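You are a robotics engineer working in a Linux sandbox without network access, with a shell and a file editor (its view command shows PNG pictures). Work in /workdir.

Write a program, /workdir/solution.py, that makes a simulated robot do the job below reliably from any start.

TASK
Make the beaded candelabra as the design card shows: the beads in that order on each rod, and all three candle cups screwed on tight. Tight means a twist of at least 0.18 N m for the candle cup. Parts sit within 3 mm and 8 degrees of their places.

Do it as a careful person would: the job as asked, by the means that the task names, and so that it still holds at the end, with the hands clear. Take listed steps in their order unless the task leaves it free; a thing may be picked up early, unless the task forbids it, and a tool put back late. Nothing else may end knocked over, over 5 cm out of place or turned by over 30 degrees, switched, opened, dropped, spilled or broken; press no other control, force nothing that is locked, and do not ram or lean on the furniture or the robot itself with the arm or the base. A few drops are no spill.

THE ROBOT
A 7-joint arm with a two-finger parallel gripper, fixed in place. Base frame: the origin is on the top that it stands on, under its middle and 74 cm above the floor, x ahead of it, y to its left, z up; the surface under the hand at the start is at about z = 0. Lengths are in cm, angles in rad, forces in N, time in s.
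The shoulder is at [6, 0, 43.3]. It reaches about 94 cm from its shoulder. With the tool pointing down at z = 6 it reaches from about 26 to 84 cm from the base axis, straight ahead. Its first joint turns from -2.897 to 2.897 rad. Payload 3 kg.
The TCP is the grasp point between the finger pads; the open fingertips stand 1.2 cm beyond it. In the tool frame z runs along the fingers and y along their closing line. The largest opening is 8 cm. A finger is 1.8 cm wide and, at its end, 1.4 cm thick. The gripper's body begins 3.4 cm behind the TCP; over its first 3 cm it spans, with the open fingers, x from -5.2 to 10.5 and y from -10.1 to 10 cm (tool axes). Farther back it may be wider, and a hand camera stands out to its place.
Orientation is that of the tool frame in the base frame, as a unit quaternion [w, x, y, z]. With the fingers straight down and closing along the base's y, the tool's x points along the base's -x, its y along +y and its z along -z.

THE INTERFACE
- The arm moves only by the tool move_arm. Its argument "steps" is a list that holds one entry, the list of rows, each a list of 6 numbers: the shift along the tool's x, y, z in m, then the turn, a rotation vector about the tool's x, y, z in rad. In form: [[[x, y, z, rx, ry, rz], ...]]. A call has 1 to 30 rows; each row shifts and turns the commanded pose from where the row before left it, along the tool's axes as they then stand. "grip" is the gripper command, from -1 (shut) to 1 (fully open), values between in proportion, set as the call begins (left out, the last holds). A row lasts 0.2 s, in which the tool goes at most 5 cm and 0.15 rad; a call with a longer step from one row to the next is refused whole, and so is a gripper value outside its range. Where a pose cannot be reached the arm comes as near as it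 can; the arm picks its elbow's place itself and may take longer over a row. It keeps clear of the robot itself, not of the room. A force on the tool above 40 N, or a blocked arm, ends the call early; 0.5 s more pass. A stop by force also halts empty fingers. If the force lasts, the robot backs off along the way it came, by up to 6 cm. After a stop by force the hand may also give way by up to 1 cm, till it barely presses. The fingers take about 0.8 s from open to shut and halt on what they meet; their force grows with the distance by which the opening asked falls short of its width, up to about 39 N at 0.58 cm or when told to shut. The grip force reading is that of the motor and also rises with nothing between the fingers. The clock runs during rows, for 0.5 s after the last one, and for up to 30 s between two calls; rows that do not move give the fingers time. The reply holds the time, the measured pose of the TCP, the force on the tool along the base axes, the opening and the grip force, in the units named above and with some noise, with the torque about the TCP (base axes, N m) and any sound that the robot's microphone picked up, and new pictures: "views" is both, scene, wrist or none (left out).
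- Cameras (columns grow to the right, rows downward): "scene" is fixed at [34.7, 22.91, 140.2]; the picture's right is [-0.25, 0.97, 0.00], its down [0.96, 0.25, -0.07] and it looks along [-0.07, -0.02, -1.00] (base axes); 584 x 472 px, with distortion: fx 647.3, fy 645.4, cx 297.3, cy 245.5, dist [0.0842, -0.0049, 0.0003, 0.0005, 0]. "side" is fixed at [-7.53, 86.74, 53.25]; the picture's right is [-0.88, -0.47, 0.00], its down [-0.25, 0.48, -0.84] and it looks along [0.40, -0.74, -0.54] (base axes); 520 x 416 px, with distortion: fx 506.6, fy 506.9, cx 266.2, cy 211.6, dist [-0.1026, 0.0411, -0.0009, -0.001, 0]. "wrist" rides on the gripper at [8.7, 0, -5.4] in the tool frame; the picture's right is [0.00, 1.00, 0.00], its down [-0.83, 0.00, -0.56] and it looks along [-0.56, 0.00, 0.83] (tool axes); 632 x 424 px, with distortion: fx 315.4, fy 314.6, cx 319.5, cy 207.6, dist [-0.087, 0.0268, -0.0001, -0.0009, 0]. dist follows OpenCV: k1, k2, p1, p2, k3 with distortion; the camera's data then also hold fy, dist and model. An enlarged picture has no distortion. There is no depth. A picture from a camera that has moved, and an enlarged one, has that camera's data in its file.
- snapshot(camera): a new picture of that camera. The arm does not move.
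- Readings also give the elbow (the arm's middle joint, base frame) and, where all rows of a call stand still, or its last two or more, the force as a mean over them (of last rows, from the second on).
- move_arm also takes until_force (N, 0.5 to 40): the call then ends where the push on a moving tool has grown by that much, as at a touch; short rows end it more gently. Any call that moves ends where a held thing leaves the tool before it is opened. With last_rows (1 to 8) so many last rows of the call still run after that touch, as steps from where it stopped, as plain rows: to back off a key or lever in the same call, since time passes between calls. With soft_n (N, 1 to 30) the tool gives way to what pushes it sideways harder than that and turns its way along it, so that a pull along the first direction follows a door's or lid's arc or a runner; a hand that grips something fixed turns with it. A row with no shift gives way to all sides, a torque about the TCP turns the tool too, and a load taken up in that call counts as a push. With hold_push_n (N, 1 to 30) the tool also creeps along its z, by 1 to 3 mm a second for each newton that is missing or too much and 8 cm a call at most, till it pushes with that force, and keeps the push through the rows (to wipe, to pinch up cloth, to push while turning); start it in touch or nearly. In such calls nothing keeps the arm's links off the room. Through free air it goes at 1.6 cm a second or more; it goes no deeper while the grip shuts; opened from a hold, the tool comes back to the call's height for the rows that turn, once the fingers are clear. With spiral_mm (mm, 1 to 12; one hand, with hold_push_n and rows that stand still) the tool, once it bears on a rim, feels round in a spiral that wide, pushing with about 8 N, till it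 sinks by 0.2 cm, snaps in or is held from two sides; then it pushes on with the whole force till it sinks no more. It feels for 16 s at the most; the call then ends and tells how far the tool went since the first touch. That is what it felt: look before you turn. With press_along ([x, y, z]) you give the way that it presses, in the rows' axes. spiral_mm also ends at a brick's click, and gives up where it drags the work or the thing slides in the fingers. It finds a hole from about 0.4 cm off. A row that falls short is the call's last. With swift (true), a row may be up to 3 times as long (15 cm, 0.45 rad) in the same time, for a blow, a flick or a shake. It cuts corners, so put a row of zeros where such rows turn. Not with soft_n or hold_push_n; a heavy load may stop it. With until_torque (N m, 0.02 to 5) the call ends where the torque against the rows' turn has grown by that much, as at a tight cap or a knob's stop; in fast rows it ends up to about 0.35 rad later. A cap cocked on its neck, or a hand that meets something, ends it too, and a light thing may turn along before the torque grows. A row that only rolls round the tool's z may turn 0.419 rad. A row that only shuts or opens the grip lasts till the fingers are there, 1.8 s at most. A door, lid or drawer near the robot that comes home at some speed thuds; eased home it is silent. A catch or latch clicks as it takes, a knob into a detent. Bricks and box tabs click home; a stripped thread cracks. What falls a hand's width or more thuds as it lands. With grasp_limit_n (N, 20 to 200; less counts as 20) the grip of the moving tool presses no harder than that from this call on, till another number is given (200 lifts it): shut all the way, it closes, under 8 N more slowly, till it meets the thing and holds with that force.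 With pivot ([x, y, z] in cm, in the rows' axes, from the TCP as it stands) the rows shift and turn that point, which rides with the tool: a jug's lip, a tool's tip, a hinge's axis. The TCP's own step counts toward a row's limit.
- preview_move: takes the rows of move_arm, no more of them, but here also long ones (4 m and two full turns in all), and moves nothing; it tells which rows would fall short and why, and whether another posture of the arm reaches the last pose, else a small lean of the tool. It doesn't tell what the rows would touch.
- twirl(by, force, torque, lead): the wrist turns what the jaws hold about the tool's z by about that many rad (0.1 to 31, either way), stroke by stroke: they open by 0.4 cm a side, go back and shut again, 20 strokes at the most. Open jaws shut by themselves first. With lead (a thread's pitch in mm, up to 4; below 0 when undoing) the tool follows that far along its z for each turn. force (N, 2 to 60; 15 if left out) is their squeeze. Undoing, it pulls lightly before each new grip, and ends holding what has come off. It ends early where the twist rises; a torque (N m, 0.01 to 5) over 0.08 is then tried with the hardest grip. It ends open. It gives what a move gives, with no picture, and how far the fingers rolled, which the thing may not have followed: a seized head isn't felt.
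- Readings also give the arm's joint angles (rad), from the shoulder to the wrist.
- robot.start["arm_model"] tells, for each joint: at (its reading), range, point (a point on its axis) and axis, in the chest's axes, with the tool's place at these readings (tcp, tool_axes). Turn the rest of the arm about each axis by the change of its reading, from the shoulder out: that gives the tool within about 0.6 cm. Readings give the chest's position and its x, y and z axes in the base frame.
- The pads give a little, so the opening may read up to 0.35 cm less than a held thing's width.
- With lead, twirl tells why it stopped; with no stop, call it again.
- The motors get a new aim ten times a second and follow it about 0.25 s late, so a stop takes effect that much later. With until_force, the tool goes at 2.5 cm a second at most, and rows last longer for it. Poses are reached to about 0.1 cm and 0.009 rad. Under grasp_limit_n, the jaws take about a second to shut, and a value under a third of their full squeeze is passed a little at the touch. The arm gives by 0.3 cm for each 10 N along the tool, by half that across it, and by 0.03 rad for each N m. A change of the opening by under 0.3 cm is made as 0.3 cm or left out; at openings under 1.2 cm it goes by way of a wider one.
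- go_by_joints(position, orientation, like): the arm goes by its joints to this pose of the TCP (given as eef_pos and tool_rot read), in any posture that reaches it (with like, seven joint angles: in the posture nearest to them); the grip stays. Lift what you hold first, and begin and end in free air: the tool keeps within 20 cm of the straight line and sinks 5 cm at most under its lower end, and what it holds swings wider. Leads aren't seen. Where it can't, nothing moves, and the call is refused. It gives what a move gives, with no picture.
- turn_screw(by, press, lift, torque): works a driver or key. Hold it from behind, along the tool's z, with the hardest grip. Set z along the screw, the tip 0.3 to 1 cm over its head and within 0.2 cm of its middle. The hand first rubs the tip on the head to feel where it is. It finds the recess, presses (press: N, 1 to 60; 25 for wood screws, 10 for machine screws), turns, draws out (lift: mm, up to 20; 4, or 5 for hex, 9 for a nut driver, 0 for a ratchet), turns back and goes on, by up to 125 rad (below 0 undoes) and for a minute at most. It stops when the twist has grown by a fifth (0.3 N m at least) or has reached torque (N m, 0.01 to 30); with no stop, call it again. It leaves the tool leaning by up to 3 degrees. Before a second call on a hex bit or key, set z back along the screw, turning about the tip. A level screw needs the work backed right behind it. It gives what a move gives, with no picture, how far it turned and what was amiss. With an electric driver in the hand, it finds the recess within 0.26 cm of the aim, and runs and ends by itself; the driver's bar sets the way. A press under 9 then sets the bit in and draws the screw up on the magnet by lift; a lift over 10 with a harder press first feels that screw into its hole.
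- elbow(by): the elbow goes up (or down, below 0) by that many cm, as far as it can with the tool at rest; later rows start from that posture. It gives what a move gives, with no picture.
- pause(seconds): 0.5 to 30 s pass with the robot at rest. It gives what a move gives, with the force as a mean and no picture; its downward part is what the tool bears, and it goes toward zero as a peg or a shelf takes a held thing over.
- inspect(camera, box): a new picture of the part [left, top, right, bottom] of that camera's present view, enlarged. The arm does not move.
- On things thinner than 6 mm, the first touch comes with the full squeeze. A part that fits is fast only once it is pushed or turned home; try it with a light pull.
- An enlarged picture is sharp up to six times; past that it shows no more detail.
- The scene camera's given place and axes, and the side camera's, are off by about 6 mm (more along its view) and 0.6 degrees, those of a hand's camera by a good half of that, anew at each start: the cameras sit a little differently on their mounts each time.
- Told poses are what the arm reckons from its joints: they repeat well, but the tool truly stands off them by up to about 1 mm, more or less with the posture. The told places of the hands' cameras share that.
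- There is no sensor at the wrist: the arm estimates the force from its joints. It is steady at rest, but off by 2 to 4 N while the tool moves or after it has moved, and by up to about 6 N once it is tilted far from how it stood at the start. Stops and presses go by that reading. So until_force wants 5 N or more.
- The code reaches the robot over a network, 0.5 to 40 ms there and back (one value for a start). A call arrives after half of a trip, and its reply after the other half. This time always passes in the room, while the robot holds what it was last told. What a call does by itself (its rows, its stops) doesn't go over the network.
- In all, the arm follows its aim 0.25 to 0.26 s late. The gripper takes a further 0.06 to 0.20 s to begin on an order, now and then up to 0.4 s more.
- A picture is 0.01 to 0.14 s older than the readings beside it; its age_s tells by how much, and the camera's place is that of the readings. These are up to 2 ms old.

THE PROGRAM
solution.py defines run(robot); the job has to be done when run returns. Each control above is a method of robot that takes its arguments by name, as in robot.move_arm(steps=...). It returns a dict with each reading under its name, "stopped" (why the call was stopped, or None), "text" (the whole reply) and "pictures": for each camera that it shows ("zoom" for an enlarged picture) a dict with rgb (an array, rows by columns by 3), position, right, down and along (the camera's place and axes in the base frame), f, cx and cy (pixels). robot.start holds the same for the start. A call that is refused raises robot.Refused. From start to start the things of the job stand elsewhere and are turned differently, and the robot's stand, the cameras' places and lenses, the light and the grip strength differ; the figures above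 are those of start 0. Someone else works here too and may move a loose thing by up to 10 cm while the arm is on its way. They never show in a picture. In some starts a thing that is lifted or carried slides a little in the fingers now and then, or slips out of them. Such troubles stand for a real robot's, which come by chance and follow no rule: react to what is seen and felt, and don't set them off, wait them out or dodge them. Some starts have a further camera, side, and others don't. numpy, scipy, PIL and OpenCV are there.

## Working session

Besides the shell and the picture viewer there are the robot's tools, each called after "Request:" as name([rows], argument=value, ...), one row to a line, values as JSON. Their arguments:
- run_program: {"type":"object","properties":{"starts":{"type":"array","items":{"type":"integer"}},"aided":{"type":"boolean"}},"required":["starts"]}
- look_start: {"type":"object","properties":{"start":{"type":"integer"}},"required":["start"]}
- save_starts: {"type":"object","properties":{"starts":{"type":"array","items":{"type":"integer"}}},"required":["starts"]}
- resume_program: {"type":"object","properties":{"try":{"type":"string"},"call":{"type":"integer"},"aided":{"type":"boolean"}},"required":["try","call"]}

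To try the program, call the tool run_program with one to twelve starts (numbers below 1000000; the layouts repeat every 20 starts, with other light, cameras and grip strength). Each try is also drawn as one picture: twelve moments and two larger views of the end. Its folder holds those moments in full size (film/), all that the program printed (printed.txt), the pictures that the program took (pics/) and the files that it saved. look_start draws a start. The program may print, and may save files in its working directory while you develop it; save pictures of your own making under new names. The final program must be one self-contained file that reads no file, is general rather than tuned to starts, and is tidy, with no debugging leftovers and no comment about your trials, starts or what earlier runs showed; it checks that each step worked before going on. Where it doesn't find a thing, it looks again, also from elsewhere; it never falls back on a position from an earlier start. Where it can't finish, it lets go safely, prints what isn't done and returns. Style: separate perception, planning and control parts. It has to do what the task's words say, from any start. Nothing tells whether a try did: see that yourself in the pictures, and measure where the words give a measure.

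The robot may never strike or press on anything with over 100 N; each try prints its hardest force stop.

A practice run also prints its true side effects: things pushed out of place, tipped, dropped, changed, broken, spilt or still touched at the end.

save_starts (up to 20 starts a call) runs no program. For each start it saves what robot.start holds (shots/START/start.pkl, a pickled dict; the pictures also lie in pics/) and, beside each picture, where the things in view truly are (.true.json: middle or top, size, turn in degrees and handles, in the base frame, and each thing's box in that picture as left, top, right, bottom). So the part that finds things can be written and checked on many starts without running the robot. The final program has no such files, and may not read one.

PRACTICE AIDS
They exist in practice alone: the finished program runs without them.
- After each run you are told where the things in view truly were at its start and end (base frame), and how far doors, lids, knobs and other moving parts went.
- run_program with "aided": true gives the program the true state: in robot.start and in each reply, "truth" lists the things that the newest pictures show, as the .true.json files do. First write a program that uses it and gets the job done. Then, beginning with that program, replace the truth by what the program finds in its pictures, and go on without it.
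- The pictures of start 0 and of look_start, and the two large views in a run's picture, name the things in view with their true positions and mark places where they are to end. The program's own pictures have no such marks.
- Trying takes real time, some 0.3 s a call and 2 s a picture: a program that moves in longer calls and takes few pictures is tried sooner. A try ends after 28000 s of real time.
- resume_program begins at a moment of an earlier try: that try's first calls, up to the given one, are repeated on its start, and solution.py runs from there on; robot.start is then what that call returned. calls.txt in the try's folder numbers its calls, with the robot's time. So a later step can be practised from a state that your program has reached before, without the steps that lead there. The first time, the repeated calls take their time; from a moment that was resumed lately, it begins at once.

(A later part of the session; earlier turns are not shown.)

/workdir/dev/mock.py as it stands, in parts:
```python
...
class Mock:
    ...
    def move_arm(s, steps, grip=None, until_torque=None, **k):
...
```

```bash
cd /workdir; for s in 53 43 55; do echo == $s; grep -E 'SCAN|cup z|LIGHT|PLAT|!!' runs/035_start$s/printed.txt | cut -c1-190 | head -50; done
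```

```text
== 53
[378 435s] cup z 12.163804708125832 [ 0.4  0.4 -0.4  2.6 -2.2 -0.2  0.8]
[389 444s] SCAN 200 h -1.60 gaps [4.27 4.27 4.27 4.27 4.27 4.27 4.27] Fz [ 1.  1.  0. 10.  2. -0.] 
[396 451s] SCAN 200 h -1.49 gaps [4.23 4.23 4.23] Fz [9. 6.] STOP
[405 461s] SCAN 200 h -1.27 gaps [4.27 4.27 4.27 4.27 4.27] Fz [-3. 11. -0. -1.] STOP
[416 470s] SCAN 200 h -1.16 gaps [4.23 4.23 4.23 4.23 4.23 4.23 4.23] Fz [-2. 13.  0.  1. 12.  7.] STOP
[423 477s] SCAN 200 h -1.14 gaps [4.2  4.17 4.17] Fz [ 7. -3.] STOP
[434 487s] SCAN 200 h -0.96 gaps [4.23 4.23 4.23 4.23 4.23 4.23 4.23] Fz [12.  7.  1.  2.  2.  0.] 
[445 497s] SCAN 200 h -0.85 gaps [4.23 4.23 4.23 4.23 4.23 4.23 4.23] Fz [ 0. -0. -0.  1.  4. -2.] 
[456 506s] SCAN 200 h -0.78 gaps [4.23 4.23 4.23 4.23 4.23 4.23 4.23] Fz [12.  2. -0. -0. -0. -0.] 
[467 515s] SCAN 200 h -0.69 gaps [4.23 4.23 4.23 4.23 4.23 4.23 4.23] Fz [-0. -0.  0. -1.  9. -3.] 
[474 521s] SCAN 200 h -0.61 gaps [4.27 4.27 4.27] Fz [8. 4.] STOP
[485 532s] SCAN 200 h -0.48 gaps [4.27 4.27 4.27 4.27 4.27 4.27 4.27] Fz [-0.  1.  1. -1. 10. 13.] STOP
[492 538s] SCAN 200 h -0.39 gaps [4.17 4.17 4.17] Fz [ 9. -0.] STOP
[501 547s] SCAN 200 h -0.32 gaps [4.17 4.17 4.17 4.17 4.17] Fz [ 3.  2.  6. -1.] STOP
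[512 556s] SCAN 200 h -0.24 gaps [4.23 4.23 4.23 4.23 4.23 4.23 4.23] Fz [ 1.  4.  9. -0. 11. -3.] 
[522 566s] SCAN 28 h -1.50 gaps [4.27 4.27 4.27 4.27 4.27 4.27] Fz [-1. 10. 10. -2. 20.] STOP
[528 571s] SCAN 28 h -1.43 gaps [4.3 4.3] Fz [1.] STOP
[539 581s] SCAN 28 h -1.32 gaps [4.27 4.27 4.27 4.27 4.27 4.27 4.27] Fz [ 6. -3.  7. -1. -2. 18.] 
[545 588s] SCAN 28 h -1.19 gaps [4.27 4.27] Fz [-4.] STOP
[555 598s] SCAN 28 h -1.11 gaps [4.27 4.27 4.27 4.27 4.27 4.27] Fz [ 0. -0. -0.  4. -3.] STOP
[563 605s] SCAN 28 h -1.00 gaps [4.27 4.27 4.27 4.27] Fz [ 4.  7. -2.] STOP
[574 615s] SCAN 28 h -0.92 gaps [4.27 4.27 4.27 4.27 4.27 4.27 4.3 ] Fz [ 2.  2.  2.  0. -2. 12.] STOP
[581 622s] SCAN 28 h -0.75 gaps [4.27 4.27 4.27] Fz [ 4. 10.] STOP
[592 632s] SCAN 28 h -0.69 gaps [4.27 4.27 4.27 4.27 4.27 4.27 4.27] Fz [1. 2. 1. 1. 3. 8.] 
[603 641s] SCAN 28 h -0.56 gaps [4.27 4.27 4.27 4.27 4.27 4.27 4.27] Fz [ 2. -1.  1. -3. -2.  9.] 
[614 650s] SCAN 28 h -0.46 gaps [4.27 4.27 4.27 4.27 4.27 4.27 4.27] Fz [2. 8. 0. 8. 0. 1.] 
[625 659s] SCAN 28 h -0.39 gaps [4.27 4.27 4.27 4.27 4.27 4.27 4.27] Fz [-1.  6.  2.  2.  2.  0.] 
[636 668s] SCAN 28 h -0.25 gaps [4.27 4.27 4.27 4.27 4.27 4.27 4.27] Fz [ 1.  0.  0. -0.  1. -1.] 
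[647 677s] SCAN 28 h -0.21 gaps [4.27 4.27 4.27 4.27 4.27 4.27 4.27] Fz [ 0. -0.  8. -0. -3.  6.] 
[721 800s] LIGHT 22.7 M -0.11 drop 0.03 
[725 807s] LIGHT 23.8 M 0.05 drop 0.07 
[729 814s] LIGHT 24.9 M -0.11 drop 0.08 
[733 821s] LIGHT 26.0 M -0.02 drop 0.07 
[737 830s] LIGHT 27.1 M -0.21 drop -0.07 
[741 837s] LIGHT 28.2 M -0.06 drop 0.01 
[745 844s] LIGHT 29.3 M -0.16 drop 0.03 
[769 868s] PLAT 0.75 20 20.8 idle -0.12 after -0.01 [ 0.01  0.08  0.15  0.04 -0.11 -0.    0.04 -0.06 -0.19  0.12  0.06] 
[787 883s] PLAT 0.75 200 43.6 idle -0.09 after -0.03 [0.02 0.31 0.52 0.46 0.3 ] 
[811 902s] PLAT 0.75 200 44.0 idle -0.11 after 0.01 [ 0.33  0.26  0.16 -0.13  0.25  0.5   0.37  0.34  0.15 -0.   -0.05] 
[835 923s] PLAT -0.7 20 20.3 idle -0.08 after -0.04 [ 0.12  0.28  0.32  0.25 -0.06  0.07  0.28  0.37  0.17  0.11  0.28] 
[859 943s] PLAT -0.7 28 24.7 idle -0.06 after -0.08 [0.24 0.12 0.02 0.33 0.2  0.05 0.15 0.28 0.27 0.28 0.21] 
[873 957s] PLAT -0.7 200 44.2 idle -0.14 after 0.08 [-0.23]  the force on the tool 
== 43
[328 365s] cup z 12.11169288237879 [-0.2  0.3 -0.   2.9 -0.1 -0.1 -1.7]
[339 375s] SCAN 200 h -1.55 gaps [4.27 4.27 4.27 4.27 4.27 4.27 4.27] Fz [ 4.  0. -1.  1. -2. -0.] 
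[350 384s] SCAN 200 h -1.45 gaps [4.25 4.25 4.25 4.25 4.25 4.25 4.25] Fz [-1. -2. -1.  1. -1. -2.] 
[361 393s] SCAN 200 h -1.37 gaps [4.18 4.18 4.18 4.18 4.18 4.18 4.18] Fz [-2. -0.  1. -2. -1. -0.] 
[372 402s] SCAN 200 h -1.26 gaps [4.25 4.25 4.25 4.25 4.25 4.25 4.25] Fz [ 2. -1.  0.  0. -1.  2.] 
[383 411s] SCAN 200 h -1.16 gaps [4.25 4.23 4.21 4.21 4.21 4.21 4.21] Fz [-0.  0. -2. -1. -0. -0.] 
[386 412s] !! move_arm [37.16, -6.24, 10.99] [-0.8, 1.1, -1.5] 4.19 ['stopped in row 1: the force on the tool passed its limit at 74 N (the readings are from after the stop); the commanded p
[389 417s] SCAN 200 h -1.16 gaps [4.19 4.36] Fz [5.] STOP
[400 431s] SCAN 200 h -1.12 gaps [4.23 4.21 4.21 4.21 4.21 4.21 4.21] Fz [-4. -4. -5. -4. -4. -6.] 
[403 433s] !! move_arm [37.23, -6.2, 10.99] [2.1, 0.8, -8.7] 4.21 ['stopped in row 1: the force on the tool passed its limit at 69 N (the readings are from after the stop); the commanded pos
[406 438s] SCAN 200 h -1.13 gaps [4.21 4.37] Fz [3.] STOP
[409 440s] !! move_arm [37.31, -6.27, 11.0] [1.2, 1.0, 7.9] 4.27 ['stopped in row 1: the force on the tool passed its limit at 40 N (the readings are from after the stop); the commanded pose
[413 445s] SCAN 200 h -1.12 gaps [4.27 4.27 4.3 ] Fz [-9.  6.] STOP
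[416 447s] !! move_arm [37.29, -6.38, 11.02] [-0.4, -2.8, -5.5] 4.19 ['stopped in row 1: the force on the tool passed its limit at 71 N (the readings are from after the stop); the commanded 
[424 455s] SCAN 200 h -1.11 gaps [4.19 4.3  4.28 4.28 4.3  4.32 4.3 ] Fz [5. 5. 6. 6. 6. 8.] 
[427 457s] !! move_arm [37.23, -6.41, 11.02] [4.9, 2.0, -12.3] 4.19 ['stopped in row 1: the force on the tool passed its limit at 68 N (the readings are from after the stop); the commanded p
[428 458s] !! move_arm [37.27, -6.45, 11.02] [-1.0, -2.8, -4.8] 4.59 ['stopped in row 1: the force on the tool passed its limit at 46 N (the readings are from after the stop); the commanded 
[430 460s] SCAN 200 h -1.09 gaps [4.19 4.59] Fz [-5.] STOP
[433 462s] !! move_arm [37.24, -6.53, 11.0] [0.3, -0.1, 2.7] 4.18 ['stopped in row 1: the force on the tool passed its limit at 72 N (the readings are from after the stop); the commanded pos
[436 467s] SCAN 200 h -1.11 gaps [4.18 4.36] Fz [3.] STOP
[439 469s] !! move_arm [37.36, -6.49, 10.98] [2.2, 2.3, -3.7] 5.15 ['stopped in row 1: the force on the tool passed its limit at 47 N (the readings are from after the stop); the commanded po
[442 474s] SCAN 200 h -1.12 gaps [5.15 4.27] Fz [-3.] STOP
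[445 476s] !! move_arm [37.31, -6.67, 11.06] [-2.3, 1.9, 11.9] 4.99 ['stopped in row 1: the force on the tool passed its limit at 54 N (the readings are from after the stop); the commanded p
[448 480s] SCAN 200 h -1.09 gaps [4.99 4.21] Fz [-1.] STOP
[451 481s] !! move_arm [37.58, -6.8, 11.01] [-3.6, 1.0, 6.2] 4.73 ['stopped in row 1: the force on the tool passed its limit at 71 N (the readings are from after the stop); the commanded pos
[459 489s] SCAN 28 h -1.10 gaps [4.73 4.72 4.72 4.7  4.68 4.68 4.68] Fz [-1. -0.  0. -0. -2. -4.] 
[462 490s] !! move_arm [37.53, -6.91, 10.99] [-1.5, 2.1, -6.7] 4.19 ['stopped in row 1: the force on the tool passed its limit at 57 N (the readings are from after the stop); the commanded p
[470 498s] SCAN 28 h -1.14 gaps [4.19 4.36 4.36 4.36 4.37 4.37 4.37] Fz [-1.  0. -0.  3.  3.  2.] 
[473 500s] !! move_arm [37.51, -6.7, 10.96] [1.2, -1.4, -7.1] 4.66 ['stopped in row 1: the force on the tool passed its limit at 63 N (the readings are from after the stop); the commanded po
[481 508s] SCAN 28 h -1.13 gaps [4.66 4.63 4.61 4.59 4.57 4.57 4.57] Fz [-1.  0. -1. -4. -3. -2.] 
[484 510s] !! move_arm [37.25, -6.69, 11.0] [-1.2, 1.0, -3.3] 4.21 ['stopped in row 1: the force on the tool passed its limit at 42 N (the readings are from after the stop); the commanded po
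[487 515s] SCAN 28 h -1.15 gaps [4.21 4.36] Fz [2.] STOP
[490 517s] !! move_arm [37.03, -6.55, 10.93] [0.0, -0.3, -10.9] 4.61 ['stopped in row 1: the force on the tool passed its limit at 54 N (the readings are from after the stop); the commanded 
[498 524s] SCAN 28 h -1.18 gaps [4.61 4.63 4.63 4.59 4.57 4.57 4.55] Fz [-0. -1. -1. -3. -2. -2.] 
[501 526s] !! move_arm [36.99, -6.59, 10.93] [-5.1, -1.4, 34.7] 5.24 ['stopped in row 1: the force on the tool passed its limit at 90 N (the readings are from after the stop); the commanded 
[504 530s] SCAN 28 h -1.15 gaps [5.24 4.34] Fz [1.] STOP
[507 532s] !! move_arm [36.75, -6.48, 11.01] [1.0, 1.2, -6.1] 4.25 ['stopped in row 1: the force on the tool passed its limit at 76 N (the readings are from after the stop); the commanded po
[510 536s] SCAN 28 h -1.14 gaps [4.25 4.27] Fz [-3.] STOP
[521 550s] SCAN 28 h -1.14 gaps [4.23 4.23 4.23 4.23 4.23 4.23 4.23] Fz [-10. -10. -10. -11.  -8. -10.] 
[532 565s] SCAN 28 h -0.89 gaps [4.21 4.21 4.21 4.21 4.21 4.19 4.19] Fz [ -9. -10. -10. -12. -10. -11.] 
[543 578s] SCAN 28 h -0.70 gaps [4.19 4.19 4.19 4.19 4.19 4.19 4.19] Fz [-12. -12.  -8. -11.  -7.  -9.] 
[554 592s] SCAN 28 h -0.59 gaps [4.19 4.19 4.19 4.19 4.19 4.19 4.19] Fz [-10.  -9. -10.  -9. -10. -11.] 
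[565 605s] SCAN 28 h -0.45 gaps [4.19 4.19 4.19 4.19 4.19 4.19 4.19] Fz [-10. -10. -10. -12.  -9. -10.] 
[576 619s] SCAN 28 h -0.28 gaps [4.19 4.19 4.19 4.19 4.19 4.19 4.19] Fz [-10.  -9. -10. -11. -11. -12.] 
[587 632s] SCAN 28 h -0.20 gaps [4.18 4.18 4.18 4.18 4.18 4.18 4.18] Fz [-10. -12. -14. -11. -12.  -9.] 
== 55
[389 452s] cup z 12.068618844471446 [ 0.1  0.3 -0.1  2.8 -2.3 -0.   0.5]
[400 462s] SCAN 200 h -1.52 gaps [4.26 4.26 4.26 4.26 4.26 4.26 4.26] Fz [-1.  1. 11.  4. -1.  5.] 
[411 472s] SCAN 200 h -1.43 gaps [4.26 4.26 4.26 4.26 4.26 4.26 4.26] Fz [ 4. -2.  5.  6. 11.  4.] 
[417 478s] SCAN 200 h -1.34 gaps [4.26 4.26] Fz [1.] STOP
[428 487s] SCAN 200 h -1.22 gaps [4.26 4.26 4.26 4.26 4.26 4.26 4.26] Fz [-1. -1. -2.  3. -1.  1.] 
[435 493s] SCAN 200 h -1.14 gaps [4.26 4.26 4.26] Fz [-4. -2.] STOP
[442 501s] SCAN 200 h -1.02 gaps [4.26 4.26 4.26] Fz [-0.  3.] STOP
[450 509s] SCAN 200 h -0.94 gaps [4.26 4.26 4.26 4.26] Fz [ 5.  5. -1.] STOP
[456 515s] SCAN 200 h -0.77 gaps [4.26 4.26] Fz [8.] STOP
[462 522s] SCAN 200 h -0.67 gaps [4.26 4.26] Fz [-2.] STOP
[468 528s] SCAN 200 h -0.63 gaps [4.26 4.26] Fz [-1.] STOP
[474 535s] SCAN 200 h -0.50 gaps [4.26 4.26] Fz [1.] STOP
[481 542s] SCAN 200 h -0.39 gaps [4.26 4.26 4.26] Fz [7. 8.] STOP
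[492 552s] SCAN 200 h -0.34 gaps [4.26 4.26 4.26 4.26 4.26 4.26 4.26] Fz [2. 1. 2. 2. 2. 2.] 
[502 561s] SCAN 200 h -0.19 gaps [4.26 4.26 4.26 4.26 4.26 4.26] Fz [-1.  1.  5. -1.  3.] STOP
[513 572s] SCAN 28 h -1.46 gaps [4.28 4.28 4.28 4.28 4.28 4.28 4.28] Fz [0. 3. 0. 2. 1. 2.] 
[524 580s] SCAN 28 h -1.38 gaps [4.28 4.28 4.28 4.28 4.28 4.28 4.28] Fz [ 1.  1.  1.  3.  2. -1.] 
[535 588s] SCAN 28 h -1.28 gaps [4.28 4.28 4.28 4.28 4.28 4.28 4.28] Fz [ 1.  0. -2.  7.  0.  1.] 
[546 597s] SCAN 28 h -1.21 gaps [4.28 4.28 4.28 4.28 4.28 4.28 4.28] Fz [ 0. -0.  3.  2. -1.  6.] 
[557 606s] SCAN 28 h -1.14 gaps [4.28 4.28 4.28 4.28 4.28 4.28 4.28] Fz [ 0. -2.  1. -1.  2.  0.] 
[568 614s] SCAN 28 h -0.99 gaps [4.28 4.28 4.28 4.28 4.28 4.28 4.28] Fz [-1. -1.  2.  6.  2. -1.] 
[579 624s] SCAN 28 h -0.92 gaps [4.28 4.28 4.28 4.28 4.28 4.28 4.28] Fz [2. 2. 9. 6. 1. 0.] 
[590 633s] SCAN 28 h -0.79 gaps [4.28 4.28 4.28 4.28 4.28 4.28 4.28] Fz [-1. -2.  1.  1.  1. -1.] 
[601 642s] SCAN 28 h -0.69 gaps [4.26 4.26 4.26 4.26 4.26 4.26 4.26] Fz [-0.  0.  1. -0. -1.  3.] 
[612 650s] SCAN 28 h -0.60 gaps [4.28 4.28 4.28 4.28 4.28 4.28 4.28] Fz [ 2. -1.  1. -1.  1. -1.] 
[623 659s] SCAN 28 h -0.51 gaps [4.26 4.26 4.26 4.26 4.26 4.26 4.26] Fz [ 0. -0.  1.  2. -2. -2.] 
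[634 667s] SCAN 28 h -0.38 gaps [4.28 4.28 4.28 4.28 4.28 4.28 4.28] Fz [ 2. -1.  3.  3.  0.  2.] 
[645 676s] SCAN 28 h -0.31 gaps [4.26 4.26 4.26 4.26 4.26 4.26 4.26] Fz [ 3. -0.  0.  0.  2. -0.] 
[656 685s] SCAN 28 h -0.23 gaps [4.28 4.28 4.28 4.28 4.28 4.28 4.28] Fz [-1.  0.  2.  0.  5.  3.] 
[658 686s] !! move_arm [27.78, 6.59, 14.82] [-1.2, 0.5, -2.9] 5.29 ['out of reach, approached as far as the arm can: row 1 (row 1: joint 4 at its end (1 is at the shoulder); short by 2.0 cm 
[660 688s] !! move_arm [27.79, 6.59, 14.82] [-1.1, 0.6, -3.0] 3.78 ['out of reach, approached as far as the arm can: row 1 (row 1: joint 4 at its end (1 is at the shoulder); short by 2.1 cm 
[662 691s] !! move_arm [30.72, 7.46, 15.01] [-2.2, -1.6, -0.5] 3.78 ['out of reach, approached as far as the arm can: row 1 (row 1: joint 4 at its end (1 is at the shoulder); short by 1.9 cm
[664 693s] !! move_arm [33.56, 8.27, 15.35] [-1.4, 0.1, -1.7] 3.78 ["out of reach, approached as far as the arm can: row 1 (row 1: the arm would meet the robot's body; short by 1.7 cm and 0.
[665 694s] !! move_arm [33.56, 8.28, 15.35] [-1.4, 0.1, -1.7] 3.78 ["out of reach, approached as far as the arm can: row 1 (row 1: the arm would meet the robot's body; short by 1.9 cm and 0.
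[666 695s] !! move_arm [33.56, 8.28, 15.35] [-1.4, 0.1, -1.7] 3.78 ["out of reach, approached as far as the arm can: row 1 (row 1: the arm would meet the robot's body; short by 1.9 cm and 0.
[667 696s] !! move_arm [33.56, 8.28, 15.35] [-1.4, 0.1, -1.7] 3.78 ["out of reach, approached as far as the arm can: row 1 (row 1: the arm would meet the robot's body; short by 1.9 cm and 0.
[668 697s] !! preview_move None None None ["would fall short: row 1, 2, 3 (row 1: the arm would meet the robot's body; short by 2.1 cm and 0.087 rad; another posture of the arm reaches the l
[669 697s] !! move_arm [33.56, 8.28, 15.35] [-1.4, 0.0, -1.7] 3.78 ["out of reach, approached as far as the arm can: row 1 (row 1: the arm would meet the robot's body; short by 1.9 cm and 0.
[670 698s] !! move_arm [33.56, 8.28, 15.35] [-1.4, 0.2, -1.7] 3.78 ["out of reach, approached as far as the arm can: row 1 (row 1: the arm would meet the robot's body; short by 1.9 cm and 0.
[672 700s] !! move_arm [33.56, 8.28, 15.35] [-1.3, 0.1, -1.7] 3.78 ["out of reach, approached as far as the arm can: row 1 (row 1: the arm would meet the robot's body; short by 1.9 cm and 0.
[673 701s] !! move_arm [33.56, 8.28, 15.35] [-1.3, 0.1, -1.7] 3.78 ["out of reach, approached as far as the arm can: row 1 (row 1: the arm would meet the robot's body; short by 1.9 cm and 0.
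[674 703s] !! move_arm [33.56, 8.28, 15.35] [-1.3, 0.0, -1.7] 3.78 ["out of reach, approached as far as the arm can: row 1 (row 1: the arm would meet the robot's body; short by 1.9 cm and 0.
[675 704s] !! preview_move None None None ['would fall short: row 3, 4 (row 3: joint 4 at its end (1 is at the shoulder); short by 1.7 cm and 0.087 rad; another posture of the arm reaches th
[676 704s] !! move_arm [33.56, 8.28, 15.35] [-1.3, 0.1, -1.7] 3.78 ["out of reach, approached as far as the arm can: row 1 (row 1: the arm would meet the robot's body; short by 1.9 cm and 0.
[677 705s] !! move_arm [33.56, 8.28, 15.35] [-1.3, 0.1, -1.7] 3.78 ["out of reach, approached as far as the arm can: row 1 (row 1: the arm would meet the robot's body; short by 1.9 cm and 0.
[678 707s] !! move_arm [33.56, 8.28, 15.35] [-1.3, 0.1, -1.7] 3.78 ["out of reach, approached as far as the arm can: row 1 (row 1: the arm would meet the robot's body; short by 1.9 cm and 0.
[679 708s] !! move_arm [33.56, 8.28, 15.35] [-1.3, 0.1, -1.7] 3.78 ["out of reach, approached as far as the arm can: row 1 (row 1: the arm would meet the robot's body; short by 1.9 cm and 0.
[680 710s] !! move_arm [33.56, 8.28, 15.35] [-1.3, 0.1, -1.7] 3.78 ["out of reach, approached as far as the arm can: row 1 (row 1: the arm would meet the robot's body; short by 1.9 cm and 0.
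[682 712s] !! move_arm [33.56, 8.28, 15.35] [-1.3, 0.1, -1.8] 3.78 ["out of reach, approached as far as the arm can: row 1 (row 1: the arm would meet the robot's body; short by 1.9 cm and 0.
[683 713s] !! preview_move None None None ["would fall short: row 1, 2, 3 (row 1: the arm would meet the robot's body; short by 2.1 cm and 0.087 rad; another posture of the arm reaches the l
```

```bash
cd /workdir; grep -l BY_RIM runs/*/solution.py | head -3; ls runs | sed 's/_.*//' | uniq -c | tr '\n' ' '; echo; for d in runs/01[3-9]_* runs/02[0-3]_*; do n=$(grep -c -i 'wring' $d/printed.txt); r=$(grep -c BY_RIM $d/solution.py); echo -n "$(basename $d):$n:$r "; done
```

```text
runs/026_start13/solution.py
runs/026_start17/solution.py
runs/026_start2/solution.py
      1 002       1 003       8 004       1 005       1 006       1 007       1 008       1 009       1 010      11 011       3 012       1 013       1 014       1 015       1 016       1 017       1 018       1 019       1 020       1 021       1 022       8 023       2 024       3 026      12 027       1 028       1 029       1 030       4 031      12 032       1 033       4 034       3 035 
013_start5:0:0 014_start5:0:0 015_start5:0:0 016_start5:0:0 017_start5:0:0 018_start5:0:0 019_start5:0:0 020_start5:0:0 021_start5:4:0 022_start5:0:0 023_start20:7:0 023_start21:11:0 023_start22:0:0 023_start24:0:0 023_start26:11:0 023_start28:69:0 023_start29:3:0 023_start35:37:0 
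```

```bash
cd /workdir; for d in runs/023_start2[0168] runs/023_start35 runs/024*; do echo == $d; grep -i 'wring' $d/printed.txt | cut -c1-170 | tail -9; grep -oE "\], -?[0-9.]+, [0-9.]+, '" $d/printed.txt | awk -F', ' '{print $3}' | sort -n | tail -1; done; cat tmp/x_undo.py | head -40
```

```text
== runs/023_start20
[1606 1892s] WRING 0.10 idle -0.15 [ 0.06  0.06 -0.04 -0.04 -0.02 -0.07  0.05  0.06  0.17  0.09  0.04 -0.03  0.06 -0.01  0.16 -0.01  0.03  0.23]
[1617 1901s] WRING 0.00 idle -0.12 [ 0.08 -0.12 -0.02  0.07  0.01  0.02  0.04]
[1639 1917s] WRING 0.12 idle -0.12 [ 0.02  0.12 -0.05 -0.02 -0.06  0.08  0.14  0.08 -0.    0.13 -0.08  0.05 -0.    0.3   0.13 -0.07 -0.06  0.1 ]
[1661 1934s] WRING 0.20 idle -0.06 [-0.06  0.04  0.    0.02 -0.01 -0.11  0.08  0.05 -0.01 -0.05 -0.06 -0.14  0.16  0.16  0.26  0.21  0.1   0.19]
[1683 1951s] WRING 0.33 idle -0.15 [ 0.02  0.03 -0.   -0.02 -0.01  0.26  0.13  0.1   0.1   0.34  0.34  0.3   0.21  0.43  0.4   0.16  0.28  0.23]
[1883 2190s] WRING 0.41 idle -0.08 [ 0.06  0.05  0.03 -0.02 -0.1   0.1   0.17  0.28  0.02 -0.01  0.13  0.15  0.33  0.19  0.35  0.29  0.51  0.52]
[2082 2418s] WRING 0.33 idle -0.13 [ 0.01 -0.08  0.03  0.02  0.    0.15 -0.06  0.14  0.06  0.27 -0.1   0.09  0.23  0.35  0.02  0.32  0.59  0.39]
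37.5
== runs/023_start21
[1494 1656s] WRING 0.24 idle -0.07 [-0.    0.03 -0.02  0.02 -0.03  0.26  0.17  0.01 -0.04  0.41  0.15  0.13  0.19  0.2   0.13  0.08  0.4   0.34]
[1516 1672s] WRING 0.15 idle 0.01 [ 0.02  0.04 -0.02  0.01 -0.04  0.09 -0.02 -0.04 -0.03  0.22  0.17  0.17  0.06  0.03 -0.04 -0.03  0.24  0.38]
[1538 1688s] WRING 0.21 idle 0.03 [ 0.08  0.01 -0.02 -0.03 -0.06  0.11  0.09 -0.13 -0.01  0.21  0.31  0.15  0.15  0.14  0.04  0.06 -0.02  0.15]
[1555 1700s] WRING 0.38 idle -0.05 [-0.01 -0.02 -0.03  0.02  0.02  0.26  0.19  0.05  0.02  0.39  0.3   0.41  0.41]
[1750 1923s] WRING 0.27 idle -0.01 [ 0.01 -0.    0.03 -0.01 -0.01  0.14  0.16 -0.01  0.2   0.16  0.21  0.28  0.38  0.22  0.07  0.09  0.1   0.13]
[1772 1940s] WRING 0.34 idle -0.11 [-0.05 -0.03  0.01  0.01  0.05  0.36  0.27  0.3   0.32  0.16  0.18  0.1   0.32  0.38  0.32  0.33  0.17  0.17]
[1964 2156s] WRING 0.13 idle -0.00 [-0.1   0.   -0.02  0.06  0.04  0.04  0.13  0.05  0.02  0.11  0.09  0.12  0.1   0.08  0.18  0.04  0.19  0.08]
[1986 2172s] WRING 0.29 idle -0.04 [ 0.03 -0.06 -0.01  0.    0.02  0.11  0.15  0.03  0.19  0.17  0.18  0.04  0.22  0.21  0.24  0.27  0.36  0.29]
[2003 2185s] WRING 0.38 idle -0.09 [-0.04 -0.02 -0.02  0.02  0.04  0.22  0.2   0.15  0.14  0.17  0.46  0.41  0.48]
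25.6
== runs/023_start26
[2768 2894s] WRING 0.29 idle 0.04 [ 0.08  0.04  0.02 -0.06 -0.06  0.11  0.14  0.14 -0.08 -0.03 -0.03 -0.06  0.19  0.17  0.31  0.23  0.26  0.37]
[2789 2910s] WRING 0.38 idle 0.08 [ 0.03 -0.04 -0.04  0.09 -0.04  0.12 -0.1   0.14  0.11  0.12  0.43  0.32  0.24  0.32  0.39  0.39  0.41]
[2996 3145s] WRING 0.39 idle 0.10 [-0.13 -0.02 -0.02  0.07  0.1   0.18  0.22  0.15  0.31  0.15  0.16  0.1   0.07 -0.08  0.26  0.38  0.47  0.44]
[3197 3372s] WRING 0.14 idle 0.00 [-0.04 -0.04  0.04  0.05 -0.    0.07 -0.05  0.12  0.01  0.01  0.01  0.09  0.12  0.16  0.18  0.11  0.11  0.03]
[3219 3389s] WRING 0.21 idle -0.04 [-0.01 -0.02  0.06 -0.02 -0.    0.02  0.13  0.25  0.27  0.21  0.07  0.08  0.04  0.08  0.23  0.08  0.09  0.15]
[3241 3405s] WRING 0.19 idle -0.01 [ 0.07  0.12 -0.07 -0.01 -0.13  0.1   0.1   0.01 -0.09  0.21  0.11  0.14  0.05  0.02 -0.05  0.16  0.31  0.31]
[3263 3422s] WRING 0.13 idle 0.06 [ 0.1   0.01 -0.06 -0.06  0.03  0.06  0.18  0.02  0.15  0.18  0.05  0.11  0.07 -0.    0.11  0.02  0.06  0.1 ]
[3285 3439s] WRING 0.22 idle 0.02 [ 0.    0.07  0.01 -0.07 -0.02  0.24  0.11  0.03  0.25  0.21  0.32  0.08  0.16  0.16  0.11  0.13  0.1   0.22]
[3302 3452s] WRING 0.38 idle 0.00 [-0.08 -0.04  0.02  0.01  0.11  0.33  0.24  0.19  0.08  0.13  0.52  0.36  0.51]
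37.4
== runs/023_start28
[2721 2601s] WRING 0.26 idle -0.05 [-0.    0.02  0.08 -0.08 -0.01  0.24  0.26  0.23  0.3   0.11 -0.09 -0.02  0.08  0.26  0.18 -0.    0.19  0.11]
[2743 2618s] WRING 0.20 idle -0.02 [ 0.08  0.01 -0.   -0.07 -0.    0.11  0.09  0.09  0.14  0.03 -0.02  0.09  0.18  0.28  0.18  0.16  0.11  0.05]
[2765 2634s] WRING 0.20 idle -0.06 [ 0.06  0.05 -0.03 -0.04 -0.03  0.36  0.18  0.08  0.18  0.17  0.18  0.07 -0.06  0.31  0.16  0.13  0.1   0.03]
[2787 2651s] WRING 0.33 idle -0.04 [-0.04 -0.03  0.08 -0.03  0.01  0.39  0.44  0.28  0.22  0.14 -0.13 -0.15 -0.1   0.32  0.21  0.18  0.08  0.17]
[2979 2888s] WRING 0.33 idle -0.09 [ 0.05 -0.08 -0.04  0.08 -0.02  0.18  0.23  0.11  0.29  0.33  0.31  0.4   0.27  0.19  0.27  0.19  0.15  0.08]
[3177 3115s] WRING 0.00 idle 0.02 [-0.06  0.01 -0.04  0.05  0.05 -0.03 -0.07 -0.03 -0.1  -0.04 -0.09 -0.11 -0.02 -0.12  0.01 -0.11  0.03 -0.19]
[3199 3132s] WRING 0.05 idle -0.05 [ 0.1  -0.07  0.05 -0.05 -0.02  0.12 -0.08 -0.02  0.02  0.07  0.09  0.01 -0.03  0.04  0.06  0.02  0.04  0.03]
[3221 3148s] WRING 0.26 idle -0.08 [ 0.05 -0.05  0.04 -0.   -0.02  0.11  0.13  0.11  0.02  0.1   0.23  0.09  0.32  0.27  0.28  0.18  0.28  0.29]
[3240 3162s] WRING 0.37 idle -0.09 [ 0.01  0.04 -0.04 -0.05  0.03  0.19  0.13  0.1   0.03  0.02  0.26  0.36  0.31  0.42  0.38]
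27.8
== runs/023_start35
[2374 2566s] WRING 0.23 idle 0.01 [-0.12 -0.05 -0.04  0.05  0.17  0.33  0.29  0.3   0.01  0.08  0.14  0.29 -0.01  0.09 -0.2  -0.14 -0.07  0.36]
[2396 2583s] WRING 0.14 idle 0.08 [ 0.04  0.05  0.02 -0.07 -0.05  0.22  0.05  0.16  0.11 -0.13 -0.07  0.14 -0.03 -0.02 -0.04  0.11  0.24  0.18]
[2418 2599s] WRING 0.10 idle 0.06 [-0.08 -0.03 -0.04  0.03  0.11  0.22  0.17 -0.08 -0.05 -0.09 -0.12  0.21  0.09  0.   -0.08 -0.2  -0.09  0.2 ]
[2440 2618s] WRING 0.22 idle 0.03 [ 0.05 -0.   -0.05 -0.04  0.04  0.14  0.22  0.39  0.14  0.09 -0.06  0.25  0.13  0.05 -0.    0.1  -0.07 -0.04]
[2462 2634s] WRING 0.23 idle 0.01 [ 0.01 -0.    0.01  0.01 -0.01  0.32  0.2   0.16  0.24 -0.01  0.06  0.11  0.14  0.13 -0.09 -0.15 -0.08  0.15]
[2484 2652s] WRING 0.25 idle -0.03 [ 0.   -0.01 -0.06  0.    0.05 -0.03  0.1   0.11  0.33  0.2  -0.1   0.05  0.27  0.29  0.33  0.11  0.12 -0.01]
[2506 2670s] WRING 0.25 idle -0.07 [ 0.12 -0.04  0.07 -0.05 -0.09  0.26  0.23  0.27  0.26  0.21  0.11  0.02  0.21  0.33  0.2   0.26  0.1  -0.09]
[2528 2687s] WRING 0.26 idle 0.02 [-0.   -0.05 -0.07 -0.03  0.15  0.36  0.12  0.03  0.08 -0.06  0.14  0.17  0.27  0.33  0.03  0.43  0.13  0.21]
[2550 2704s] WRING 0.30 idle -0.04 [ 0.03 -0.   -0.09  0.02  0.04  0.2   0.19  0.21  0.12  0.13  0.14  0.07  0.35  0.32  0.29  0.25 -0.17  0.01]
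21.7
== runs/024_start18
== runs/024_start8

def _undo(r, j, rod):
    arm = j.arm; m = j.reach_cup(rod); arm.move(m.turned(0.3 * TOOL_Z)); z0 = arm.reading['moment'][2]; arm.close(200); out = []
    for k in range(24):
        arm.move(arm.aim.turned(-0.03 * TOOL_Z)); out.append('%.2f' % (z0 - arm.reading['moment'][2]))
    say('UNDO', *out); arm.open(3.8); j.lift(rod.tip[2] + 7)
wrap(Job, 'tighten', _undo)
```

```bash
cd /workdir; sed -n '/\[656 /,$p' runs/035_start55/printed.txt | cut -c1-420 | head -14; sed -n '655,662p' runs/035_start55/calls.txt | cut -c1-200; grep -l "joint 4 at its end\|meet the robot's body" runs/03[1-4]*/printed.txt runs/027*/printed.txt | while read f; do echo $f $(grep -c "!! move_arm.*\(joint 4 at its end\|meet the robot's body\)" $f); done
```

```text
[656 685s] SCAN 28 h -0.23 gaps [4.28 4.28 4.28 4.28 4.28 4.28 4.28] Fz [-1.  0.  2.  0.  5.  3.] 
[658 686s] !! move_arm [27.78, 6.59, 14.82] [-1.2, 0.5, -2.9] 5.29 ['out of reach, approached as far as the arm can: row 1 (row 1: joint 4 at its end (1 is at the shoulder); short by 2.0 cm and 0.0 rad)']
[659 688s] plan_turning [27.77  6.61 12.85] yaw 120 pitch 0 roll 0 cost 1.7 q [ 1.3  0.2 -1.1  2.8 -2.6 -0.3  0.6] 0.1s
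[660 688s] !! move_arm [27.79, 6.59, 14.82] [-1.1, 0.6, -3.0] 3.78 ['out of reach, approached as far as the arm can: row 1 (row 1: joint 4 at its end (1 is at the shoulder); short by 2.1 cm and 0.0 rad)']
[661 691s] plan_turning [27.77  6.61 12.85] yaw -110 pitch 6 roll 0 cost 2.5 q [-1.9 -0.1  1.9  2.9 -2.3 -0.3 -2.1] 0.2s
[662 691s] !! move_arm [30.72, 7.46, 15.01] [-2.2, -1.6, -0.5] 3.78 ['out of reach, approached as far as the arm can: row 1 (row 1: joint 4 at its end (1 is at the shoulder); short by 1.9 cm and 0.0 rad)']
[663 693s] plan_turning [27.77  6.61 12.85] yaw 80 pitch -6 roll 0 cost 2.8 q [ 2.  -0.4 -1.6  2.9  2.2 -0.4 -3.2] 0.1s
[664 693s] !! move_arm [33.56, 8.27, 15.35] [-1.4, 0.1, -1.7] 3.78 ["out of reach, approached as far as the arm can: row 1 (row 1: the arm would meet the robot's body; short by 1.7 cm and 0.0 rad)"]
[664 694s] plan_turning [27.77  6.61 12.85] yaw -30 pitch 0 roll 0 cost 3.2 q [-0.9  0.3  1.4  2.8  2.2 -0.4 -1.2] 0.3s
[665 694s] !! move_arm [33.56, 8.28, 15.35] [-1.4, 0.1, -1.7] 3.78 ["out of reach, approached as far as the arm can: row 1 (row 1: the arm would meet the robot's body; short by 1.9 cm and 0.0 rad)"]
[665 695s] plan_turning [27.77  6.61 12.85] yaw 150 pitch 6 roll 0 cost 3.5 q [ 0.6  0.1 -0.1  2.8  2.8 -0.3  1.4] 0.3s
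[666 695s] !! move_arm [33.56, 8.28, 15.35] [-1.4, 0.1, -1.7] 3.78 ["out of reach, approached as far as the arm can: row 1 (row 1: the arm would meet the robot's body; short by 1.9 cm and 0.0 rad)"]
[666 696s] plan_turning [27.77  6.61 12.85] yaw -80 pitch 0 roll 0 cost 3.8 q [ 1.3  0.2 -1.1  2.8 -2.6 -0.3 -2.2] 0.3s
[667 696s] !! move_arm [33.56, 8.28, 15.35] [-1.4, 0.1, -1.7] 3.78 ["out of reach, approached as far as the arm can: row 1 (row 1: the arm would meet the robot's body; short by 1.9 cm and 0.0 rad)"]
655 686.1 s move_arm
656 686.9 s move_arm
657 688.0 s move_arm
658 688.8 s move_arm
659 690.6 s move_arm
660 691.5 s move_arm
661 693.2 s move_arm
662 694.1 s move_arm
runs/032_start40/printed.txt 0
runs/032_start43/printed.txt 2
runs/027_start27/printed.txt 0
runs/027_start30/printed.txt 0
runs/027_start31/printed.txt 0
runs/027_start33/printed.txt 2
runs/027_start34/printed.txt 0
runs/027_start36/printed.txt 0
```

```bash
cd /workdir; for f in runs/032_start43 runs/027_start33; do grep -B3 -A6 "!! move_arm.*\(joint 4 at its end\|meet the robot's body\)" $f/printed.txt | cut -c1-250 | head -24; echo; done; cat runs/03[12]*/printed.txt | grep -o "row [0-9]*: [^;]*; short" | sed 's/row [0-9]*: //' | sort | uniq -c
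```

```text
[354 390s] d045 fit blue n2 c [ 26.92 -16.72   2.19] d [ 0.   -0.03  0.09] ax [-0.02 -0.    1.  ] sc 2.11 0.6s
[354 390s] plan_grasp [ 26.94 -16.71   2.47] yaw 25 pitch -5 roll 0 cost 1.8 q [-0.4  0.2 -0.5  2.7 -2.6 -0.4  1.3] 0.0s
[357 395s] creep True left [ 0.01 -0.03 -0.  ] of 0.00 F [-0.7, 1.2, 0.0] tilt 0.003
[361 399s] !! move_arm [26.86, -16.83, 15.07] [-0.8, 1.6, -1.5] 2.25 ["out of reach, approached as far as the arm can: row 4 (row 4: the arm would meet the robot's body; short by 1.5 cm and 0.0 rad)"]
[363 401s] d046 fit blue n1 c [ 26.86 -16.79  14.81] d [-0.03  0.03  0.09] ax [-0.01  0.01  1.  ] sc 1.86 0.4s
[363 401s] hold [-0.01  0.06  0.28] [-0.08  0.01 -1.  ] was [-0.    0.    0.35] [-0.09  0.   -1.  ] gap 2.25
[363 401s] plan_threading [38.52 10.65  9.38] yaw -142 pitch -5 roll 1 cost 1.3 q [-1.3  0.3  1.5  2.8 -0.8  0.5 -2.9] 0.1s
[363 401s] plan_threading [38.52 10.65  9.38] yaw -142 pitch -5 roll 1 cost 1.3 q [-1.3  0.3  1.5  2.8 -0.8  0.5 -2.9] 0.1s
[364 401s] !! move_arm [26.88, -16.84, 15.07] [-0.7, 1.7, -1.5] 2.25 ['out of reach, approached as far as the arm can: row 1 (row 1: joint 4 at its end (1 is at the shoulder); short by 2.0 cm and 0.0 rad)']
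[365 405s] plan_threading [38.47 10.62  9.38] yaw -90 pitch -5 roll 1 cost 1.6 q [ 2.   0.4 -1.4  2.8  0.8  0.4  1.4] 0.0s
[378 423s] d047 rod [38.51 10.55 10.4 ] sc 0.48 free 
[381 427s] d048 rod [38.55 10.53 10.4 ] sc 0.42 free [38.53 10.63 10.51]
[383 427s] d049 fit blue n1 c [36.89 10.93 15.63] d [-0.05 -0.06  0.03] ax [-0.01 -0.    1.  ] sc 1.79 0.5s
[383 427s] hold [-0.05  0.    0.24] [-0.09  0.01 -1.  ] was [-0.01  0.06  0.28] [-0.08  0.01 -1.  ] gap 2.25
[387 436s] creep True left [-0.01  0.06 -2.57] of -2.60 F [-0.1, 0.1, 0.3] tilt 0.004

[670 810s] plan_grasp NONE 4.2s
[670 810s] plan_slide [24.92 -3.14  2.51] yaw 180 pitch 0 roll 12 cost 6.9 q [ 0.6  0.1 -0.2  2.9  2.5 -0.3  1. ] 1.4s
[684 864s] creep True left [-0.04  0.1   0.09] of 0.00 F [0.1, -1.4, -0.3] tilt 0.004
[688 870s] !! move_arm [21.87, -3.02, 14.46] [1.8, -0.5, -1.4] 0.01 ["out of reach, approached as far as the arm can: row 4 (row 4: the arm would meet the robot's body; short by 1.8 cm and 0.0 rad)"]
[688 872s] SLID True worth inf [24.92 -2.01  0.55] -> [22.06 -2.04  0.55]
[689 873s] plan_grasp [22.19 -2.1   1.39] yaw 155 pitch -10 roll 0 cost 5.2 q [ 0.7  0.2 -1.   2.8 -2.7 -0.4 -0.3] 0.6s
[690 873s] !! move_arm [21.88, -3.01, 14.45] [1.9, -0.5, -1.3] 4.02 ["out of reach, approached as far as the arm can: row 1 (row 1: the arm would meet the robot's body; short by 2.3 cm and 0.0 rad)"]
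[702 889s] d077 fit purple n1 c [21.98 -2.12  0.54] d [-0.08 -0.08 -0.01] ax [ 0.05 -0.04  1.  ] sc 1.98 0.5s
[702 889s] plan_grasp [22.12 -2.19  1.39] yaw 155 pitch -10 roll 0 cost 5.2 q [ 0.6  0.2 -1.   2.8 -2.7 -0.4 -0.3] 0.5s
[703 891s] plan_grasp [22.12 -2.19  1.39] yaw 155 pitch -10 roll 0 cost 5.2 q [ 0.6  0.2 -1.   2.8 -2.7 -0.4 -0.3] 0.3s
[707 898s] d078 fit purple n2 c [22.01 -2.19  0.65] d [ 0.03 -0.06  0.11] ax [ 0.08 -0.04  1.  ] sc 1.95 0.5s
[707 898s] plan_grasp [22.08 -2.22  1.42] yaw 155 pitch -10 roll 0 cost 5.4 q [ 0.6  0.2 -1.   2.8 -2.7 -0.4 -0.3] 0.3s
[710 903s] creep True left [-0.01  0.05  0.  ] of 0.00 F [0.8, -1.3, 1.1] tilt 0.003

      2 joint 1 at its end (1 is at the shoulder); short
      1 joint 1, 5, 6 at its end (1 is at the shoulder); short
      1 joint 4 at its end (1 is at the shoulder); short
     10 joint 5, 6 at its end (1 is at the shoulder); short
      1 joint 6, 7 at its end (1 is at the shoulder); short
      1 joint 7 at its end (1 is at the shoulder); short
      2 the arm would meet the robot's body; short
```

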